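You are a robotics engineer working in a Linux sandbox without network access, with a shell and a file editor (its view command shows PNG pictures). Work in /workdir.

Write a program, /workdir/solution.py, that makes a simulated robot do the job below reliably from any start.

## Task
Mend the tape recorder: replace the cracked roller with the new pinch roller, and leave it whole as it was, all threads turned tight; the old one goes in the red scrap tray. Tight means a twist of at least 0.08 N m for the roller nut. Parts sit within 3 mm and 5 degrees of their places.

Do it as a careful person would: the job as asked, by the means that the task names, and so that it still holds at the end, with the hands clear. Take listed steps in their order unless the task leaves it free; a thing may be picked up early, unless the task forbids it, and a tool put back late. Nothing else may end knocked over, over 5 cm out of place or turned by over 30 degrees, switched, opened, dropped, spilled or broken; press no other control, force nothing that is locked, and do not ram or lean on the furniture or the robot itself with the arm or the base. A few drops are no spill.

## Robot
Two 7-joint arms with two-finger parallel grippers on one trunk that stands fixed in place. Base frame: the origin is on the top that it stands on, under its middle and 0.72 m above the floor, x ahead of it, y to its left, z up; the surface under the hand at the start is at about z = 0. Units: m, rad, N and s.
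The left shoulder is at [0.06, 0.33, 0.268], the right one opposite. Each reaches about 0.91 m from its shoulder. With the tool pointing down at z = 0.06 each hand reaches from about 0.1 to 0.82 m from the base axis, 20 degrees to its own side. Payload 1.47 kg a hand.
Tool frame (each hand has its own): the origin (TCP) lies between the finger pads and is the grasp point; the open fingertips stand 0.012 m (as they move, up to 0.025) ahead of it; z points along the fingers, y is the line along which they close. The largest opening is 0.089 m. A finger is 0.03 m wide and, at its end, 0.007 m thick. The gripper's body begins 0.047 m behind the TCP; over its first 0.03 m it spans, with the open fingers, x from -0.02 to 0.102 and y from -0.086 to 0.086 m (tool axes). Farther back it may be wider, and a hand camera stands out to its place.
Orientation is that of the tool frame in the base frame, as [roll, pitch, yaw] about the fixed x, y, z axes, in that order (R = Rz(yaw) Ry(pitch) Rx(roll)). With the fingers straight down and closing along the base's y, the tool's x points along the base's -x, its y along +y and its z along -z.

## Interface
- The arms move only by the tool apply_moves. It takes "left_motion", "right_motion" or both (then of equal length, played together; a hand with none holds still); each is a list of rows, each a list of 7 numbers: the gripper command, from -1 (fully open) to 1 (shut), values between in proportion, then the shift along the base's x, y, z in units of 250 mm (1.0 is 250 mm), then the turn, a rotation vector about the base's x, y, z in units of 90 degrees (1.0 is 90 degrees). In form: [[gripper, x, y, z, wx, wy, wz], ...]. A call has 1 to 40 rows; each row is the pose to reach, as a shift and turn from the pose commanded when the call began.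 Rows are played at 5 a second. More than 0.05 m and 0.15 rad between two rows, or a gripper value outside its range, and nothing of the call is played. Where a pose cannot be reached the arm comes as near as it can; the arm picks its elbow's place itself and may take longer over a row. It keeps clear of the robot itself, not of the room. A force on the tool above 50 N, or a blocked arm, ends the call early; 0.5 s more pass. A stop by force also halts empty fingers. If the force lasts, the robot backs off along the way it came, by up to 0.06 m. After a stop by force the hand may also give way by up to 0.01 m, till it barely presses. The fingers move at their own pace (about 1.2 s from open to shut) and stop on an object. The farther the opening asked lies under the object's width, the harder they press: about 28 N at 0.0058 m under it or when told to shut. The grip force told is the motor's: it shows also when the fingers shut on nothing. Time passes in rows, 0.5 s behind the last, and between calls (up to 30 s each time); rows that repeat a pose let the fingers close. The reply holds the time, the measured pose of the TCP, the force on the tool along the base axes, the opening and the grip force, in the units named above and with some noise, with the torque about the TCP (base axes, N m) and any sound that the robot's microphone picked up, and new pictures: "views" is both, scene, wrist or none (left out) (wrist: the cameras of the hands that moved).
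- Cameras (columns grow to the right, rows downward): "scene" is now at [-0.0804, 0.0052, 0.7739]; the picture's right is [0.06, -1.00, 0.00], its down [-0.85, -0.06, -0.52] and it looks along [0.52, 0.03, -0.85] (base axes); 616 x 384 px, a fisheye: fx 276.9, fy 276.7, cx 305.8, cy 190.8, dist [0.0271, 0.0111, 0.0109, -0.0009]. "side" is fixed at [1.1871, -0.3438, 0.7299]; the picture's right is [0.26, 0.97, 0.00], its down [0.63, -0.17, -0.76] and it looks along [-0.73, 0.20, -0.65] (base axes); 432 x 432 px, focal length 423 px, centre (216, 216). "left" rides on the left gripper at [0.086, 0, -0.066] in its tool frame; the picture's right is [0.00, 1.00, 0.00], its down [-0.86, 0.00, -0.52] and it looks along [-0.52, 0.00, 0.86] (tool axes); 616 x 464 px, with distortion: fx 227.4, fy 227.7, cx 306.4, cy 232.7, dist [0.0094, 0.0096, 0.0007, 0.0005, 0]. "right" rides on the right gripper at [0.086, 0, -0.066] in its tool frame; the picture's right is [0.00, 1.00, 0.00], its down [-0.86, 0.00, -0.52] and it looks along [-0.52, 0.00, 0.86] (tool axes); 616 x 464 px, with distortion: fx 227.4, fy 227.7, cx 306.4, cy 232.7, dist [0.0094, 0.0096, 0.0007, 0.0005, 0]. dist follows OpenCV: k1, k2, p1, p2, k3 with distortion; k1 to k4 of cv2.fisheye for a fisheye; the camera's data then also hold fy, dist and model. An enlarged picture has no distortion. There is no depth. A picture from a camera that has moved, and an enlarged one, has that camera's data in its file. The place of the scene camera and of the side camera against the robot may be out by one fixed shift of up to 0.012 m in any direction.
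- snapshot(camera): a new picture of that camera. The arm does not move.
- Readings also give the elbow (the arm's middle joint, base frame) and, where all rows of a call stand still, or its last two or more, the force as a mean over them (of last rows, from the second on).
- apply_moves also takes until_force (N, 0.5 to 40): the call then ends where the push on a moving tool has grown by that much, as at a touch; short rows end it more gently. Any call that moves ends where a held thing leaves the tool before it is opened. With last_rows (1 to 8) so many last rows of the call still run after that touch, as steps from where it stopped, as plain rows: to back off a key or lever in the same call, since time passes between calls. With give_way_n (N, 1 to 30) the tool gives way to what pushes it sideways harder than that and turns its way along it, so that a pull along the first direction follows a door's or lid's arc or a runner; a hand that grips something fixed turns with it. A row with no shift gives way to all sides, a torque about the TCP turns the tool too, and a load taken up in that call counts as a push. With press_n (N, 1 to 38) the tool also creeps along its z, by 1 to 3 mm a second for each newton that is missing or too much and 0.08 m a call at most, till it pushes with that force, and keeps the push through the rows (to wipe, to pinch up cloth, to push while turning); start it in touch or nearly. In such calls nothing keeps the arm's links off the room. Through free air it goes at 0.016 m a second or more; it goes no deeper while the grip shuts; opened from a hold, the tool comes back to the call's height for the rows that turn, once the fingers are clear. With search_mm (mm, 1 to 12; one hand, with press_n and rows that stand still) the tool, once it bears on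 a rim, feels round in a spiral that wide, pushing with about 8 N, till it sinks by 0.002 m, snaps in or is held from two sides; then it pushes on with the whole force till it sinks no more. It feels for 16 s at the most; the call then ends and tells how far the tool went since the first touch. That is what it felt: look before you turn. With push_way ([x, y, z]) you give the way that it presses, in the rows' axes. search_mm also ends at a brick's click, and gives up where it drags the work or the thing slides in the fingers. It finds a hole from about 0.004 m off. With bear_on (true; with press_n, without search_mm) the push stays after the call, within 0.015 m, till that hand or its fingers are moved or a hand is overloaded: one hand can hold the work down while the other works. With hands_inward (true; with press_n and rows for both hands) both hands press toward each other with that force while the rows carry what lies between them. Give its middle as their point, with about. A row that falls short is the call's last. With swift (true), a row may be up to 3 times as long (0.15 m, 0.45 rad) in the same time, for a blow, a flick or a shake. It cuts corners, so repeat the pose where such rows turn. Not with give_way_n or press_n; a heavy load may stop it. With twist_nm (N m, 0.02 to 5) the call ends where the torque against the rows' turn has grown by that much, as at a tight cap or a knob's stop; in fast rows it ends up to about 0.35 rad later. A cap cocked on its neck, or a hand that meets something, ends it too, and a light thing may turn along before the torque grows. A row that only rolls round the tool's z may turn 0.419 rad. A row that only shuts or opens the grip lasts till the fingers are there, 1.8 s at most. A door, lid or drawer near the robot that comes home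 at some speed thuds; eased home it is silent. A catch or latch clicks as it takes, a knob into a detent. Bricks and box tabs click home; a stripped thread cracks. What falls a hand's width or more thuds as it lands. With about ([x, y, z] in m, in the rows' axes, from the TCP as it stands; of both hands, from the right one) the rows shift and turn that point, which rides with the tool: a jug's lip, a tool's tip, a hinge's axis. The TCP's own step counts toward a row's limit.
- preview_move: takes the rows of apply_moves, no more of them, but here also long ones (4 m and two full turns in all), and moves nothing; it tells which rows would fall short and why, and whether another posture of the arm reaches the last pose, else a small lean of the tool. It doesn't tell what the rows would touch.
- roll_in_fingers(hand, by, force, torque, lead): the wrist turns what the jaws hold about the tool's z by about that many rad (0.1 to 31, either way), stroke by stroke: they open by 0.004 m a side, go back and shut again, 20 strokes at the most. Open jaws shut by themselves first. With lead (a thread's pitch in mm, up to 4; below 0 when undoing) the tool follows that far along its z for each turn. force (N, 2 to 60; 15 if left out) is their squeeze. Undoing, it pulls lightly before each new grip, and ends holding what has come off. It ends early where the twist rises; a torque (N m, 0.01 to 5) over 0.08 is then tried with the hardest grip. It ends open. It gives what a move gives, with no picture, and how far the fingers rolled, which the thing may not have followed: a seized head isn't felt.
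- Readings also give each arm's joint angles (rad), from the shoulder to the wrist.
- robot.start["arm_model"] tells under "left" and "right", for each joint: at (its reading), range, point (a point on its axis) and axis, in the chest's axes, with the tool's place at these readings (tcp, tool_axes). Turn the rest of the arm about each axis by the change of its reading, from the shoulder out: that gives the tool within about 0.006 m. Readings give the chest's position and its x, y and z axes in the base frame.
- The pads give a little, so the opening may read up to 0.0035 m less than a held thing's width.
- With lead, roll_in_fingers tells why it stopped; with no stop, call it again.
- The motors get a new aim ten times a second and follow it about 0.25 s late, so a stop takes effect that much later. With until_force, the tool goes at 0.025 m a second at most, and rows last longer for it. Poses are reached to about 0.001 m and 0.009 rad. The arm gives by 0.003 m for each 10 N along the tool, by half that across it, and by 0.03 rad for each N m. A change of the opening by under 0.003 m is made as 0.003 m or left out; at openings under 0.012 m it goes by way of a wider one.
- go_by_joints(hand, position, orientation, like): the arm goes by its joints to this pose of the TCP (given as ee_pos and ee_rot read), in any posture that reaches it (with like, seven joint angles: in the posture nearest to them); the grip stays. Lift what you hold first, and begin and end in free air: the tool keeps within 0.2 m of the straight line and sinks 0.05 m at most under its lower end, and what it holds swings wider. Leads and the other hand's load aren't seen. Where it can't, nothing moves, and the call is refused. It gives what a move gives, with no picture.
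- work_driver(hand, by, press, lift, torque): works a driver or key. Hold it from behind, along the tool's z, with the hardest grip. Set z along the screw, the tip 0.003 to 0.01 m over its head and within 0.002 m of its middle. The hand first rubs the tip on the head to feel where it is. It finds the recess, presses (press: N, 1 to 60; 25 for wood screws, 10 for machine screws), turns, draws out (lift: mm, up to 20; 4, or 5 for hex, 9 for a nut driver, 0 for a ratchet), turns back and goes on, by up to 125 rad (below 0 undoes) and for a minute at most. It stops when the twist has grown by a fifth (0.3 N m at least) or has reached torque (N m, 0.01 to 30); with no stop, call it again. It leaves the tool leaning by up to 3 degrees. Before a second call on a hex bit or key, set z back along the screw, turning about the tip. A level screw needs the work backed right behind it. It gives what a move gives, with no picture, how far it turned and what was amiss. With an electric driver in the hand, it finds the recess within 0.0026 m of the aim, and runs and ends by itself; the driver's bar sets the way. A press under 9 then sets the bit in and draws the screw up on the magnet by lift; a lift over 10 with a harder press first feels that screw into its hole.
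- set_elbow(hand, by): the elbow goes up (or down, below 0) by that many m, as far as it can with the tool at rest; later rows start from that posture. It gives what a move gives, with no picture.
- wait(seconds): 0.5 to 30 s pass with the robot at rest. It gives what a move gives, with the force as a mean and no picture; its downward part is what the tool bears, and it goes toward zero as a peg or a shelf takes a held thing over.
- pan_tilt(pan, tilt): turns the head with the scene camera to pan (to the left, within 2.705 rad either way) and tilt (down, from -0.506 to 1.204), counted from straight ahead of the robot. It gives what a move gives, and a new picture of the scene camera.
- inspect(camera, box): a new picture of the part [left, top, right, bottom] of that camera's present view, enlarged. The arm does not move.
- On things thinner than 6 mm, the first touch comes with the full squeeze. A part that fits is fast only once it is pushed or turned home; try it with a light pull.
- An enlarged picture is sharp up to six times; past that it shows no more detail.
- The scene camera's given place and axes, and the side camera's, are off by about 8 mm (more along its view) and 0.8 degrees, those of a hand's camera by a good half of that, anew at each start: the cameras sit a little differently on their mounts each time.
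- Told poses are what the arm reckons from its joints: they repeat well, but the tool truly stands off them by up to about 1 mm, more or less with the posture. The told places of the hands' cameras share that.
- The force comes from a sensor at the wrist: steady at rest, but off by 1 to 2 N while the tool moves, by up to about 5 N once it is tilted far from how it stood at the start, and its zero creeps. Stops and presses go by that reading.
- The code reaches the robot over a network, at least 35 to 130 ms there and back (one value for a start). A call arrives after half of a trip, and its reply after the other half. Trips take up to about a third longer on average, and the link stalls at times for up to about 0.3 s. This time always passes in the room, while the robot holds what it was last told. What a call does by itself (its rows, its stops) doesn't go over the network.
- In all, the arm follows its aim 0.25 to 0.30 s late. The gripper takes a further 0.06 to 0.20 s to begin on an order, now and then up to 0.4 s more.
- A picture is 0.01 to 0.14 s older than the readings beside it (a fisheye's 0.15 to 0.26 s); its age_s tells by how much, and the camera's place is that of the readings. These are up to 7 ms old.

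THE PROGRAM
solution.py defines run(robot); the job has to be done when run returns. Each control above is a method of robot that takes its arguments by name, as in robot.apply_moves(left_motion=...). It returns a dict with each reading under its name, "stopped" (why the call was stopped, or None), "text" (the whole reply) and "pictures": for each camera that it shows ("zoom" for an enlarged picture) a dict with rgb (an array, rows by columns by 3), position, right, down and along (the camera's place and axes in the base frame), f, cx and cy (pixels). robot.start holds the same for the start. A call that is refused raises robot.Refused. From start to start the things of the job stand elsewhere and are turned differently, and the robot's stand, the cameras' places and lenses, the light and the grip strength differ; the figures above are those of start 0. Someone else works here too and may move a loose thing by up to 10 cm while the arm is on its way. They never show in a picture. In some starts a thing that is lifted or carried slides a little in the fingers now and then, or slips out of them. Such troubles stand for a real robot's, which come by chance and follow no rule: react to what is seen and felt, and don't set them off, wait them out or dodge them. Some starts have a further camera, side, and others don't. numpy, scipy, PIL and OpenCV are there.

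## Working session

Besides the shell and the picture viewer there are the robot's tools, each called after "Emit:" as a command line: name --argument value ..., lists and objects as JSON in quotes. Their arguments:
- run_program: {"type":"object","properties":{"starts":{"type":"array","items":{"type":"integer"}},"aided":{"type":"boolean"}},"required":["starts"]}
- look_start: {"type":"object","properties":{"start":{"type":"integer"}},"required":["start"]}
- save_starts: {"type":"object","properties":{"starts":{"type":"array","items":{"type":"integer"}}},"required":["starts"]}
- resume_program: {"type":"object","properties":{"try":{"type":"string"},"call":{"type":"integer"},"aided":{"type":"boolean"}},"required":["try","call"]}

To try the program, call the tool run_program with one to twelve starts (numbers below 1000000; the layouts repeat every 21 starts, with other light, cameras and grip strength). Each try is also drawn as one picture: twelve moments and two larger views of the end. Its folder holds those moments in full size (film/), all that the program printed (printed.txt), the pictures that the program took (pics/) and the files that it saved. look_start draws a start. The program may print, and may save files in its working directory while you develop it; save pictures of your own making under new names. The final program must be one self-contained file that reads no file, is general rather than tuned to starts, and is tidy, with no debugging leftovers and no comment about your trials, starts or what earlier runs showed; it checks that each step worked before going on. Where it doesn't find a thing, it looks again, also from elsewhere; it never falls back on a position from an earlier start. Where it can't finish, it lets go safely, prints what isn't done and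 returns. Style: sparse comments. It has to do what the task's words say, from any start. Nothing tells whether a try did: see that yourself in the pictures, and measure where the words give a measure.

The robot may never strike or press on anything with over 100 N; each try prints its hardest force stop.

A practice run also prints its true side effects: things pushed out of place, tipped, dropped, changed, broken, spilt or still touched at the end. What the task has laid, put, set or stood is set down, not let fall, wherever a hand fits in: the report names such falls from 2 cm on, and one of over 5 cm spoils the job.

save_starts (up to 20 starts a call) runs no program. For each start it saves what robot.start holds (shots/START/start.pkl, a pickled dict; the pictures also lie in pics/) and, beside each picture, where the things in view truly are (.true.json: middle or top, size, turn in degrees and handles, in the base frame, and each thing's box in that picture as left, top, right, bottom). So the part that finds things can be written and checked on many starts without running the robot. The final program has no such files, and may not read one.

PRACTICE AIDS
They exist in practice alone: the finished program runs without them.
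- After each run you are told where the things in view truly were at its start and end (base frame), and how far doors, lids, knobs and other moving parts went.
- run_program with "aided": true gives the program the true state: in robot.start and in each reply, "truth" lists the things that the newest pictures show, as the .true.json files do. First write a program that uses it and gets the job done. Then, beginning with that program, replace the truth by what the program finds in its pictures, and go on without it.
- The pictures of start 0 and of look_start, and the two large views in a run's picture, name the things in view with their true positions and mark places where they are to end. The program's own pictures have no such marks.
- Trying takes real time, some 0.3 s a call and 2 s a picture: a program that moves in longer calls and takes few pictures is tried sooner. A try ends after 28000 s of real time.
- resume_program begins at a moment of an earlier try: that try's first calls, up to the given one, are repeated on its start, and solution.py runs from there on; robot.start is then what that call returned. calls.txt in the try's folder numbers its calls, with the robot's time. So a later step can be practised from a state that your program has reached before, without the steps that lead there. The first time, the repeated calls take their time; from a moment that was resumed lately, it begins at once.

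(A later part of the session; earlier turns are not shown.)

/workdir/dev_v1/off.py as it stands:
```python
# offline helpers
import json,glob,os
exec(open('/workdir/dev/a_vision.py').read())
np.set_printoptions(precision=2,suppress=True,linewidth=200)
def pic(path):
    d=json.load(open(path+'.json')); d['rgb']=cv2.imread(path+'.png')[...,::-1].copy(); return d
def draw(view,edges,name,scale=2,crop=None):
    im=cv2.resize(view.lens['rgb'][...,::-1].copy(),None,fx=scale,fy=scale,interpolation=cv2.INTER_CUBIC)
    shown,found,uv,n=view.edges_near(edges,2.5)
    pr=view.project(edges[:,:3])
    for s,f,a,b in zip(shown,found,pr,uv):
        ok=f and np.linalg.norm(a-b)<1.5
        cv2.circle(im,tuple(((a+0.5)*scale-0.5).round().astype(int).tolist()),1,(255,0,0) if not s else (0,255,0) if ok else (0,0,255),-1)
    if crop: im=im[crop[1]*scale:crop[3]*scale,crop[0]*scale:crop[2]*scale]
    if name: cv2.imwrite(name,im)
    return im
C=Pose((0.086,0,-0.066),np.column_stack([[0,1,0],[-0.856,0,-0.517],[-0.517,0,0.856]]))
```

View /tmp/v/a.png

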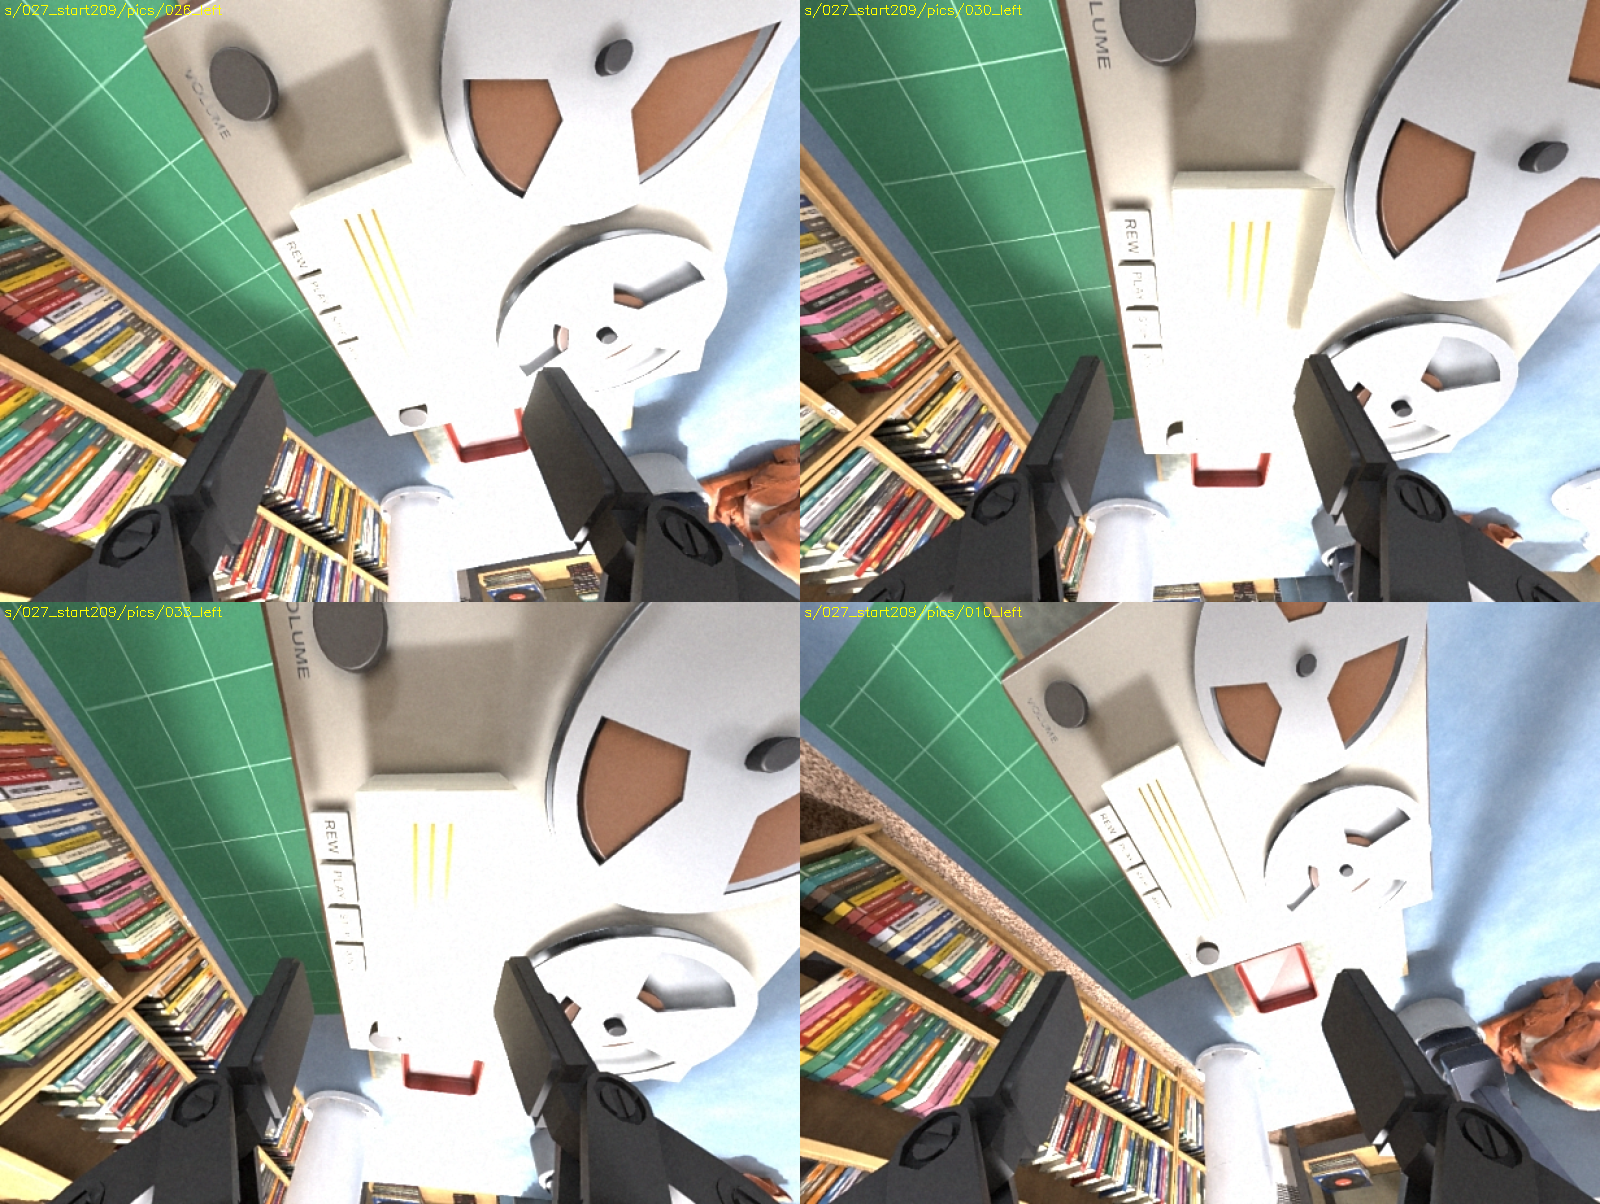

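```bash
cd /workdir && diff dev_v1/a_vision.py dev/a_vision.py; diff dev_v1/c_job.py dev/c_job.py; cat dev/t5.py; du -sh runs; df -h . | tail -1; nproc
```

```text
223a224,226
> GLARE = 220
> 
> 
313,314c316,331
<         close = np.linalg.norm(uv - self.project(edges[:, :3]), axis=1) < 1.5
<         return shown.mean(), (found & close).sum() / max(shown.sum(), 1)
---
>         expected = self.project(edges[:, :3])
>         found &= np.linalg.norm(uv - expected, axis=1) < 1.5
>         shown &= found | (self.sample(self.rgb, expected[None])[0].min(1) < GLARE)
>         return shown.mean(), found.sum() / max(shown.sum(), 1)
> 
>     def likeliest(self, edges, poses, blur, count):
>         """Those poses at which the edges best follow the picture's, smeared over blur (m)."""
>         gx, gy, noise = self.slopes
>         field = doubled_angles(gx, gy, 4 * noise ** 2)
>         field = cv2.GaussianBlur(field, (0, 0), blur / self.pixel_at(poses[0].p))
>         world = np.array([placed(edges, pose) for pose in poses])
>         uv = self.project(world[..., :3])
>         along = self.project(world[..., :3] + 1e-4 * world[..., 3:6]) - uv
>         angle = 2 * np.arctan2(along[..., 1], along[..., 0])
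>         scores = (self.sample(field, uv) * np.stack([np.cos(angle), np.sin(angle)], -1)).sum((1, 2))
>         return [poses[i] for i in np.argsort(-scores)[:count]]
317c334
<         """The level plane round centre seen from above: its edges' doubled angles as unit vectors."""
---
>         """The edges of the level plane round centre, as seen from above."""
323,325c340
<         xx, yy, xy = (gx * gx).sum(2), (gy * gy).sum(2), (gx * gy).sum(2)
<         weight = self.shows(points) / (xx + yy + 40)
<         return np.dstack([(yy - xx) * weight, -2 * xy * weight]).astype(np.float32)
---
>         return doubled_angles(gx, gy, 40) * self.shows(points)[..., None]
330a346,351
> 
> 
> def doubled_angles(gx, gy, faint):
>     """Edge directions as vectors at twice their angle, of unit length unless the edge is faint."""
>     xx, yy, xy = (gx * gx).sum(2), (gy * gy).sum(2), (gx * gy).sum(2)
>     return (np.dstack([yy - xx, -2 * xy]) / (xx + yy + faint)[..., None]).astype(np.float32)
53a54,59
>     def slides(self):
>         """The poses to which the held part may have slid between the fingers."""
>         pads = Pose((0, 0, fingertip(self.held.width) - 0.005))
>         return [self.arm.tool @ pads @ Pose((x / 1000, 0, z / 1000), spin((0, turn * DEG, 0))) @ pads.inv() @ self.grip
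>                 for x, z, turn in product(range(-8, 9), range(-6, 13), range(-12, 13, 2))]
> 
57,58c63,66
<         if part.round:
<             (_, pose), = sweep(view, part.face, guess.p, 0.012, 0.0004)
---
>         if part is self.held:
>             starts = view.likeliest(part.face, self.slides(), 0.0005, 3)
>         elif part.round:
>             starts = [sweep(view, part.face, guess.p, 0.012, 0.0004)[0][1]]
60c68
<             (_, pose), = sweep(view, part.face, guess.p, 0.012, 0.001, guess.yaw + np.arange(-10, 11) * DEG)
---
>             starts = [sweep(view, part.face, guess.p, 0.012, 0.001, guess.yaw + np.arange(-10, 11) * DEG)[0][1]]
63c71
<         for start in (pose, guess):
---
>         for start in (*starts, guess):
67c75
<             if shown > 0.4 and min(rim, core) > 0.35 and whole > most:
---
>             if shown > 0.4 and min(rim, core) > 0.3 and whole > most:
334a343,346
>     def is_down(self, height):
>         """Whether the held part's underside is below that height. It may have slid on the way."""
>         return self.underside() < height or (self.measure_grip() and self.underside() < height)
> 
348c360
<         if not touched or self.underside() > target.p[2] + 0.005:
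---
>         if not touched or not self.is_down(target.p[2] + 0.005):
371c383
<             self.feel(tool.raised(-0.002), 4, 0.0008)
---
>             self.feel(tool.raised(-0.002), 9, 0.0008)
373c385
<                 if self.underside() > rest + 0.0025:
---
>                 if not self.is_down(rest + 0.0025):
376c388
<             if self.underside() < rest + 0.0025 and apart(self.arm.tool, tool) < 0.003:
---
>             if self.is_down(rest + 0.0025) and apart(self.arm.tool, tool) < 0.003:
383a396,398
> TIGHT = 0.08
> 
> 
478c493
<             if "twist" in self.arm.roll(by=31, lead=0.8, force=20, torque=0.12):
---
>             if "twist" in self.arm.roll(by=31, lead=0.8, force=20, torque=1.5 * TIGHT):
486c501
<         """Twist the nut by hand and read the torque that it stands."""
---
>         """Twist the nut home in small steps and read the torque that it stands."""
488c503
<         idle = arm.twist
---
>         idle, most = arm.twist, 0
490,492c505,508
<         for _ in range(25):
<             arm.play([arm.aim.moved(0, -0.005 * UP)])
<             if arm.twist - idle >= 0.115:
---
>         for _ in range(50):
>             arm.play([arm.aim.moved(0, -0.016 * UP)])
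>             most = max(most, arm.twist - idle)
>             if most > 2.5 * TIGHT:
494d509
<         tight = arm.twist - idle >= 0.1
496c511
<         return tight
---
>         return most > 1.5 * TIGHT
507c522
<         if self.underside() > seat.p[2] + 0.004:
---
>         if not self.is_down(seat.p[2] + 0.004):
exec(open('/workdir/dev/off.py').read())
import sys,time,re
def tests():
    for d in sorted(glob.glob('runs/022_*')):
        for f in sorted(glob.glob(d+'/pics/*.json')):
            yield f[:-5]
def held(view,part,tool,grip):
    pivot=Pose((0,0,fingertip(part.width)-0.005))
    slides=[tool@Pose((x,0,z))@pivot@Pose(R=spin((0,t*DEG,0)))@pivot.inv()@grip for x,z,t in product(np.arange(-8,8.1,1)*1e-3,np.arange(-2,13,1)*1e-3,range(-12,13,2))]
    t=time.process_time()
    out=[]
    for start in view.likeliest(part.face,slides,0.0006,3):
        pose=fit([view],part.edges,start,(0.005,0.005,0.006,0.1,0.1,0 if part.round else 0.05),0.002)
        g0=tool.inv()@start; g=tool.inv()@pose
        print('   ',g0.p*1000,swing(-UP,g0.R[:,2])/DEG,'->',g.p*1000,swing(-UP,g.R[:,2])/DEG,[round(view.agreement(placed(e,pose))[1],2) for e in (part.rim,part.core,part.edges)])
    print(time.process_time()-t)
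for f in ['runs/022_start18/pics/040_right','runs/022_start18/pics/048_right']:
    p=pic(f); cam=camera_pose(p); tool=cam@C.inv()
    v=View(p,Pose((0.0001,0.0019,-0.0005),spin(np.array([.07,.07,-.24])*DEG)),[(tool,b) for b in [PALM,*finger_boxes(0.0527)]])
    held(v,COVER,tool,grasp(COVER,0,0).inv())
2.1G	runs
/dev/vda        252G  3.6G   78G   5% /
2
```

```bash
cd /workdir && for s in 200 201 206 207 208 211 203; do echo == $s; grep -n -E "DROP|setback|NOT DONE|^done" runs/027_start$s/printed.txt | cut -c1-170; done
```

```text
== 200
18:done: find the tape recorder
33:DROP head cover row 3 of 20 [([0.039, -0.039, 0.124], 53, 61.0)]
37:setback: the head cover slipped out of the fingers
65:done: take the head cover off
337:setback: the nut is not on the spindle
434:done: take the roller nut off
644:setback: the cracked roller was not found
860:setback: the cracked roller was not found
1074:setback: the cracked roller was not found
1290:setback: the cracked roller was not found
1504:setback: the cracked roller was not found
1720:setback: the cracked roller was not found
1723:NOT DONE: put the cracked roller in the scrap tray
1724:NOT DONE: fit the new roller
1725:NOT DONE: screw the roller nut tight
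1726:NOT DONE: press the head cover on
== 201
18:done: find the tape recorder
35:DROP head cover row 0 of 4 [([0.246, 0.074, 0.026], 0, -50.0)]
39:setback: the head cover slipped out of the fingers
71:done: take the head cover off
99:done: take the roller nut off
111:DROP cracked roller row 0 of 8 [([0.037, -0.061, 0.115], 23, 129.0)]
115:setback: the cracked roller slipped out of the fingers
133:DROP cracked roller row 7 of 11 [([0.036, -0.061, 0.095], 0, 137.0)]
137:setback: the cracked roller slipped out of the fingers
157:DROP cracked roller row 4 of 8 [([0.164, -0.055, 0.014], 180, -64.0)]
161:setback: the cracked roller slipped out of the fingers
174:setback: the hand did not get to its place
184:setback: the fingers met something on their way round the cracked roller
193:setback: the hand did not get to its place
196:NOT DONE: put the cracked roller in the scrap tray
197:NOT DONE: fit the new roller
198:NOT DONE: screw the roller nut tight
199:NOT DONE: press the head cover on
== 206
17:done: find the tape recorder
32:DROP head cover row 3 of 9 [([0.094, -0.013, 0.108], 11, 158.0)]
36:setback: the head cover slipped out of the fingers
56:done: take the head cover off
85:setback: the place for the roller nut is not free
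95:setback: the place for the roller nut is not free
104:setback: the place for the roller nut is not free
112:setback: the place for the roller nut is not free
120:setback: the place for the roller nut is not free
128:setback: the place for the roller nut is not free
132:NOT DONE: take the roller nut off
133:NOT DONE: put the cracked roller in the scrap tray
134:NOT DONE: fit the new roller
135:NOT DONE: screw the roller nut tight
136:NOT DONE: press the head cover on
== 207
20:done: find the tape recorder
35:DROP head cover row 16 of 20 [([0.21, 0.089, 0.026], 180, -147.0)]
39:setback: the head cover slipped out of the fingers
65:done: take the head cover off
92:done: take the roller nut off
105:DROP cracked roller row 4 of 8 [([0.174, -0.046, 0.014], 0, 160.0)]
109:setback: the cracked roller slipped out of the fingers
144:done: put the cracked roller in the scrap tray
159:DROP new roller row 3 of 11 [([-0.183, -0.057, 0.014], 0, 147.0)]
163:setback: the new roller slipped out of the fingers
193:done: fit the new roller
204:DROP roller nut row 0 of 4 [([0.107, -0.04, 0.089], 0, 155.0)]
208:setback: the roller nut slipped out of the fingers
257:done: screw the roller nut tight
368:setback: the head cover does not stay in one place
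434:setback: the hand did not get to its place
437:DROP head cover row 3 of 10 [([-0.041, 0.007, 0.112], 180, -61.0)]
441:setback: the head cover slipped out of the fingers
498:setback: the head cover does not stay in one place
530:setback: the cover does not go over the heads
533:DROP head cover row 6 of 9 [([0.215, 0.064, 0.026], 180, -33.0)]
537:setback: the head cover slipped out of the fingers
540:NOT DONE: press the head cover on
== 208
17:done: find the tape recorder
31:DROP head cover row 0 of 9 [([0.0, -0.058, 0.102], 0, 176.0)]
35:setback: the head cover slipped out of the fingers
56:DROP head cover row 3 of 9 [([0.092, -0.018, 0.115], 54, 171.0)]
60:setback: the head cover slipped out of the fingers
73:done: take the head cover off
92:DROP roller nut row 17 of 20 [([0.075, -0.047, 0.089], 0, 88.0)]
96:setback: the roller nut slipped out of the fingers
108:done: take the roller nut off
121:DROP cracked roller row 13 of 17 [([0.225, -0.045, 0.018], 0, 80.0)]
125:setback: the cracked roller slipped out of the fingers
135:done: put the cracked roller in the scrap tray
160:done: fit the new roller
171:DROP roller nut row 1 of 12 [([0.075, -0.047, 0.088], 0, 79.0)]
175:setback: the roller nut slipped out of the fingers
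193:DROP roller nut row 8 of 11 [([0.078, -0.048, 0.088], 180, -164.0)]
197:setback: the roller nut slipped out of the fingers
242:done: screw the roller nut tight
253:setback: the hand did not get to its place
274:setback: the hand fell short of its way
322:setback: the head cover does not stay in one place
329:setback: the hand did not get to its place
378:setback: the hand did not get to its place
421:setback: the head cover does not stay in one place
423:NOT DONE: press the head cover on
== 211
18:done: find the tape recorder
32:DROP head cover row 0 of 9 [([-0.0, -0.059, 0.102], 0, 174.0)]
36:setback: the head cover slipped out of the fingers
65:done: take the head cover off
92:done: take the roller nut off
105:DROP cracked roller row 4 of 8 [([0.159, -0.055, 0.021], 33, -131.0)]
109:setback: the cracked roller slipped out of the fingers
148:setback: the hand did not get to its place
149:DROP cracked roller row 0 of 3 [([0.238, -0.042, 0.018], 0, -48.0)]
153:setback: the cracked roller slipped out of the fingers
164:done: put the cracked roller in the scrap tray
179:DROP new roller row 7 of 11 [([-0.038, -0.095, 0.093], 160, -149.0)]
183:setback: the new roller slipped out of the fingers
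200:DROP new roller row 0 of 10 [([-0.037, -0.094, 0.093], 161, -148.0)]
204:setback: the new roller slipped out of the fingers
234:done: fit the new roller
293:done: screw the roller nut tight
305:DROP head cover row 4 of 11 [([0.201, 0.039, 0.064], 40, -158.0)]
309:setback: the head cover slipped out of the fingers
354:setback: the hand did not get to its place
366:setback: the hand did not get to its place
373:setback: the hand did not get to its place
380:setback: the hand did not get to its place
387:setback: the hand did not get to its place
389:NOT DONE: press the head cover on
== 203
18:done: find the tape recorder
31:DROP head cover row 3 of 11 [([0.001, -0.057, 0.102], 0, -171.0)]
35:setback: the head cover slipped out of the fingers
51:setback: the head cover is not between the fingers
72:DROP head cover row 4 of 10 [([0.117, -0.011, 0.107], 12, -164.0)]
76:setback: the head cover slipped out of the fingers
113:DROP head cover row 3 of 6 [([0.227, 0.071, 0.026], 0, -154.0)]
117:setback: the head cover slipped out of the fingers
129:done: take the head cover off
148:DROP roller nut row 8 of 20 [([0.067, -0.053, 0.091], 11, 155.0)]
152:setback: the roller nut slipped out of the fingers
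164:done: take the roller nut off
177:DROP cracked roller row 16 of 20 [([0.223, -0.051, 0.018], 0, 73.0)]
181:setback: the cracked roller slipped out of the fingers
191:done: put the cracked roller in the scrap tray
218:done: fit the new roller
267:done: screw the roller nut tight
297:done: press the head cover on
```

```bash
cd /workdir && sed -n 18,110p runs/027_start200/printed.txt | cut -c1-260
```

```text
done: find the tape recorder
   #16 t=38.8 appl 15  p=[240.6   0.3 210.1] F=[-0.2, 0.1, -0.2] Mz=0.01 gap=0.0888 j7=-0.009 el=0.56 
    sweep [(0.95, [0.243, -0.041, 0.008]), (0.62, [0.283, 0.058, 0.008]), (0.56, [0.195, 0.059, 0.008])]
  #18 confirm scrap tray guess [243.  -40.8   8. ] -> [244.1 -42.2  10.5] tilt 0.0 yaw 0.0 ['1.00', 98, 98, 98, '1.00', 98, 98, 98, 0.46]  ['T[244.8 -40.5  19. ] 0']
   #19 t=41.7 appl 9  p=[ -0.8 -58.2 179.6] F=[-0.3, -0.2, 0.2] Mz=0.0 gap=0.0888 j7=0.038 el=0.56 
  #20 confirm head cover guess [ -0. -58.  83.] -> [ -0.  -57.8  82.9] tilt 0.2 yaw 0.2 ['1.00', 100, 86, 94, '1.00', 100, 86, 94]  ['T[  0.5 -58.3 101. ] 0']
  plan head cover p=[ -0.  -57.8 121.5] yaw_r=-180 wrist=-89 tilt=0 crowd=0.00 extra=None cpu=0.0
   #21 t=45.7 appl 14  p=[ -0.2 -57.6 162.4] F=[-0.2, 0.2, -0.1] Mz=0.01 gap=0.0707 j7=-1.517 el=0.55 
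   #22 t=46.7 appl 2  p=[ -0.1 -57.9 158. ] F=[-0.3, -0.1, 0.2] Mz=0.0 gap=0.0707 j7=-1.501 el=0.55 
  #23 confirm head cover guess [ -0.  -57.8  82.9] -> [  0.2 -58.5  82.9] tilt 0.8 yaw -0.0 ['0.98', 97, 89, 95, '0.98', 97, 89, 95]  ['T[  0.5 -58.3 101. ] 0']
   #24 t=47.8 appl 2  p=[  0.9 -58.7 158. ] F=[-0.2, -0.2, 0.0] Mz=0.0 gap=0.0707 j7=-1.51 el=0.55 
   #25 t=50.4 appl 10 {'until_force': 5} p=[  0.2 -58.5 121.6] F=[-0.3, -0.4, 0.1] Mz=0.0 gap=0.0707 j7=-1.468 el=0.54 
   #26 t=52.2 appl 3  p=[  0.2 -57.8 121.5] F=[-2.8, 0.7, 1.0] Mz=0.03 gap=0.0528 j7=-1.468 el=0.54 
   #27 t=54.8 appl 10  p=[  0.5 -58.4 157.3] F=[-0.2, 0.2, -0.1] Mz=-0.01 gap=0.0528 j7=-1.51 el=0.55 ['heard: pop']
  plan head cover p=[245.   74.3  46.6] yaw_r=-0 wrist=59 tilt=0 crowd=0.00 extra=0.0 cpu=0.0
DROP head cover row 3 of 20 [([0.039, -0.039, 0.124], 53, 61.0)]
   #29 t=59.3 appl 20  p=[ 65.1 -26.  177.4] F=[0.0, 0.2, 1.4] Mz=0.02 gap=0.0 j7=-0.911 el=0.56 ['stopped in row 3 (left hand): the held thing left the tool; the commanded pose is now the measured one']
   #30 t=60.5 appl 3  p=[ 65.1 -26.  177.5] F=[0.1, 0.4, 1.5] Mz=0.01 gap=0.0 j7=-0.911 el=0.56 
   #31 t=62.7 appl 3  p=[ 64.9 -25.7 176.8] F=[-0.3, 0.0, 0.0] Mz=0.01 gap=0.0712 j7=-0.911 el=0.56 
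setback: the head cover slipped out of the fingers
   #32 t=64.1 appl 3  p=[ 64.9 -25.7 176.8] F=[-0.3, -0.1, -0.1] Mz=0.01 gap=0.0771 j7=-0.911 el=0.56 
   #33 t=65.1 appl 2  p=[ 64.9 -25.7 176.8] F=[-0.4, 0.0, 0.0] Mz=0.01 gap=0.0771 j7=-0.911 el=0.56 
   #34 t=67.9 appl 11  p=[244.4 -42.3 179.7] F=[-0.3, -0.2, 0.2] Mz=0.01 gap=0.0771 j7=0.059 el=0.54 
  #35 confirm scrap tray guess [244.1 -42.2  10.5] -> [244.1 -42.1  10.9] tilt 0.0 yaw -0.2 ['1.00', 95, 95, 95, '1.00', 95, 95, 95, 0.47]  ['T[244.8 -40.5  19. ] 0']
   #36 t=70.0 appl 7  p=[ 65.4 -26.7 218.9] F=[-0.3, -0.1, 0.3] Mz=0.01 gap=0.0771 j7=-0.079 el=0.56 
  #37 confirm head cover guess [ 65.9 -27.  138.9] -> None ['1.00', 18, 19, 17, '0.90', 22, 16, 20]  ['T[ 38.9 -38.  124. ] 55']
   #38 t=71.2 appl 2  p=[ 66.1 -26.9 209.9] F=[-0.5, -0.3, -0.1] Mz=0.0 gap=0.0771 j7=0.005 el=0.56 
    sweep [(0.39, [0.26, -0.061, 0.008]), (0.36, [0.225, -0.096, 0.008]), (0.33, [0.224, -0.031, 0.008])]
    sweep [(0.44, [0.0, -0.092, 0.085]), (0.37, [0.061, -0.09, 0.085])]
    sweep [(0.44, [0.057, -0.092, 0.102]), (0.43, [0.016, -0.094, 0.102])]
  #40 confirm head cover guess [  0.3 -92.   85. ] -> None ['1.00', 50, 37, 45, '1.00', 50, 40, 46]  ['T[ 38.9 -38.  124. ] 55']
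  #41 confirm head cover guess [ 56.9 -91.6 102. ] -> None ['1.00', 54, 37, 47, '1.00', 56, 25, 44]  ['T[ 38.9 -38.  124. ] 55']
  #42 confirm head cover guess [ 15.8 -94.1 102. ] -> None ['1.00', 45, 27, 37, '1.00', 42, 43, 42]  ['T[ 38.9 -38.  124. ] 55']
   #43 t=74.0 appl 4  p=[ -0.5 -40.1 210.1] F=[-0.5, 0.2, 0.2] Mz=0.02 gap=0.0771 j7=0.012 el=0.56 
    sweep [(0.34, [0.252, -0.066, 0.008]), (0.28, [0.219, -0.01, 0.008]), (0.28, [0.219, 0.069, 0.008])]
    sweep [(0.42, [-0.014, -0.094, 0.085]), (0.41, [0.046, -0.094, 0.085])]
    sweep [(0.4, [-0.007, -0.096, 0.102]), (0.39, [0.036, -0.095, 0.102])]
  #45 confirm head cover guess [-14.  -94.2  85. ] -> None ['1.00', 52, 34, 45, '1.00', 55, 28, 44]  ['T[ 38.9 -38.  124. ] 55']
  #46 confirm head cover guess [ 45.5 -94.   85. ] -> None ['1.00', 65, 12, 43, '1.00', 61, 13, 42]  ['T[ 38.9 -38.  124. ] 55']
  #47 confirm head cover guess [ -7. -96. 102.] -> None ['1.00', 46, 24, 35, '1.00', 43, 34, 43]  ['T[ 38.9 -38.  124. ] 55']
   #48 t=77.7 appl 9  p=[240.8  -0.  210.2] F=[-0.2, 0.1, 0.1] Mz=0.01 gap=0.0771 j7=0.021 el=0.56 
    sweep [(0.41, [0.183, -0.058, 0.008]), (0.41, [0.291, -0.057, 0.008]), (0.33, [0.252, -0.09, 0.008])]
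    sweep [(0.41, [0.064, -0.085, 0.085]), (0.39, [0.101, -0.084, 0.085])]
    sweep [(0.41, [0.12, -0.083, 0.102]), (0.39, [0.078, -0.088, 0.102])]
  #50 confirm head cover guess [119.6 -83.  102. ] -> None ['1.00', 47, 31, 44, '1.00', 46, 21, 40]  ['T[ 38.9 -38.  124. ] 55']
  #51 confirm head cover guess [183.  -58.4   8. ] -> None ['1.00', 63, 31, 48, '1.00', 73, 27, 52]  ['T[ 38.9 -38.  124. ] 55']
  #52 confirm head cover guess [290.7 -57.4   8. ] -> [293.2 -53.3  12.3] tilt 11.9 yaw 91.8 ['1.00', 63, 34, 51, '1.00', 65, 42, 56]  ['T[ 38.9 -38.  124. ] 55']
done: take the head cover off
   #53 t=81.2 appl 8  p=[ 35.1 -62.3 179.6] F=[-0.2, 0.0, 0.2] Mz=0.01 gap=0.0771 j7=0.026 el=0.55 
  #54 track [378.9  49.4  -0.1] 47.58 [0.88, 0.81]
  #55 confirm roller nut guess [ 36. -62. 102.] -> [ 35.7 -61.  101.6] tilt 0.9 yaw -47.6 ['1.00', 68, 96, 78, '1.00', 59, 75, 65]  ['T[ 36.7 -61.5 108.1] 0']
  plan roller nut p=[ 35.7 -61.  129.5] yaw_r=-85 wrist=3 tilt=0 crowd=0.00 extra=None cpu=0.0
   #56 t=83.0 appl 2  p=[ 36.1 -60.4 165.4] F=[-0.2, 0.1, 0.1] Mz=0.01 gap=0.0352 j7=0.051 el=0.55 
  #57 confirm roller nut guess [ 35.7 -61.  101.6] -> None ['1.00', 59, 7, 38, '1.00', 40, 50, 52]  ['T[ 36.7 -61.5 108.1] 0']
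   #58 t=84.5 appl 3  p=[ 36.  -61.5 210.3] F=[0.0, 0.0, 0.0] Mz=0.01 gap=0.0352 j7=-0.016 el=0.56 
    sweep [(0.43, [-0.219, -0.059, 0.008]), (0.31, [-0.214, -0.055, 0.008]), (0.29, [0.087, -0.141, 0.008])]
    sweep [(0.59, [0.111, -0.09, 0.085]), (0.52, [-0.107, -0.089, 0.085])]
    sweep [(0.59, [0.102, -0.097, 0.102]), (0.54, [-0.095, -0.095, 0.102])]
  #60 confirm roller nut guess [101.8 -96.6 102. ] -> None ['1.00', 85, 0, 50, '1.00', 73, 0, 48]  ['T[ 36.7 -61.5 108.1] 0']
  #61 confirm roller nut guess [110.6 -89.9  85. ] -> None ['1.00', 78, 0, 53, '1.00', 93, 3, 62]  ['T[ 36.7 -61.5 108.1] 0']
  #62 confirm roller nut guess [-94.9 -94.8 102. ] -> None ['1.00', 90, 0, 54, '1.00', 90, 0, 54]  ['T[ 36.7 -61.5 108.1] 0']
   #63 t=86.8 appl 4  p=[ -0.3 -40.1 210.5] F=[-0.4, -0.2, 0.2] Mz=0.01 gap=0.0352 j7=-0.031 el=0.56 
    sweep [(0.43, [-0.22, -0.059, 0.008]), (0.33, [-0.214, -0.064, 0.008]), (0.3, [-0.211, -0.057, 0.008])]
    sweep [(0.62, [0.109, -0.088, 0.085]), (0.51, [-0.109, -0.089, 0.085])]
    sweep [(0.6, [0.099, -0.092, 0.102]), (0.55, [-0.099, -0.092, 0.102])]
  #65 confirm roller nut guess [109.3 -88.4  85. ] -> None ['1.00', 90, 0, 56, '1.00', 90, 0, 56]  ['T[ 36.7 -61.5 108.1] 0']
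  #66 confirm roller nut guess [ 99.2 -92.2 102. ] -> None ['1.00', 79, 0, 50, '1.00', 81, 0, 51]  ['T[ 36.7 -61.5 108.1] 0']
  #67 confirm roller nut guess [-99.  -91.8 102. ] -> None ['1.00', 89, 0, 53, '1.00', 89, 0, 53]  ['T[ 36.7 -61.5 108.1] 0']
   #68 t=90.0 appl 8  p=[ 120.1 -200.5  209.9] F=[-0.2, 0.1, 0.0] Mz=0.0 gap=0.0352 j7=0.129 el=0.47 
    sweep [(0.34, [0.315, -0.282, 0.008]), (0.32, [0.302, -0.265, 0.008]), (0.32, [0.128, -0.318, 0.008])]
    sweep [(0.55, [0.113, -0.094, 0.085]), (0.52, [-0.107, -0.092, 0.085])]
    sweep [(0.54, [-0.084, -0.11, 0.102]), (0.43, [-0.016, -0.129, 0.102])]
  #70 confirm roller nut guess [112.6 -93.5  85. ] -> None ['1.00', 95, 0, 58, '1.00', 98, 0, 60]  
  #71 confirm roller nut guess [ -83.5 -110.2  102. ] -> None ['1.00', 90, 0, 55, '1.00', 90, 0, 53]  
  #72 confirm roller nut guess [-106.8  -92.2   85. ] -> None ['1.00', 92, 0, 55, '1.00', 93, 0, 59]  
   #73 t=93.2 appl 9  p=[-120.3 -199.8  210. ] F=[-0.2, -0.2, 0.0] Mz=0.01 gap=0.0352 j7=0.044 el=0.47 
    sweep [(0.34, [0.069, -0.332, 0.008]), (0.32, [0.125, -0.277, 0.008]), (0.3, [-0.369, -0.254, 0.008])]
    sweep [(0.62, [0.105, -0.094, 0.085]), (0.43, [-0.112, -0.093, 0.085])]
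    sweep [(0.59, [0.081, -0.111, 0.102]), (0.4, [0.072, -0.119, 0.102])]
  #75 confirm roller nut guess [104.8 -93.9  85. ] -> None ['1.00', 93, 0, 56, '1.00', 92, 0, 55]  
  #76 confirm roller nut guess [  80.7 -110.5  102. ] -> None ['1.00', 98, 0, 58, '1.00', 98, 0, 58]  
  #77 confirm roller nut guess [-111.8  -92.6   85. ] -> None ['0.70', 95, 0, 54, '0.70', 95, 0, 52]  
   #78 t=97.3 appl 13  p=[239.8   0.7 210.4] F=[0.0, 0.0, -0.2] Mz=0.0 gap=0.0352 j7=-0.162 el=0.56 
    sweep [(0.34, [0.198, -0.006, 0.008]), (0.27, [0.198, -0.072, 0.008]), (0.25, [0.318, 0.11, 0.008])]
    sweep [(0.53, [0.117, -0.088, 0.085]), (0.44, [0.012, -0.061, 0.085])]
    sweep [(0.48, [0.07, -0.103, 0.102]), (0.46, [0.129, -0.087, 0.102])]
  #80 confirm roller nut guess [117.1 -88.1  85. ] -> None ['1.00', 50, 10, 32, '1.00', 90, 0, 54]  ['T[ 36.7 -61.5 108.1] 0']
  #81 confirm roller nut guess [  69.7 -102.9  102. ] -> None ['1.00', 23, 35, 22, '1.00', 20, 25, 20]  ['T[ 36.7 -61.5 108.1] 0']
  #82 confirm roller nut guess [129.2 -86.5 102. ] -> None ['1.00', 93, 0, 56, '1.00', 93, 0, 56]  ['T[ 36.7 -61.5 108.1] 0']
   #83 t=100.5 appl 7  p=[120.  150.2 209.8] F=[0.1, -0.1, -0.3] Mz=0.01 gap=0.0352 j7=-0.178 el=0.54 
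    sweep [(0.36, [0.033, 0.374, 0.008]), (0.27, [0.312, 0.117, 0.008]), (0.23, [0.309, 0.091, 0.008])]
    sweep [(0.3, [0.11, 0.057, 0.085]), (0.27, [0.103, 0.074, 0.085])]
    sweep [(0.31, [0.116, 0.061, 0.102]), (0.3, [-0.054, 0.051, 0.102])]
```

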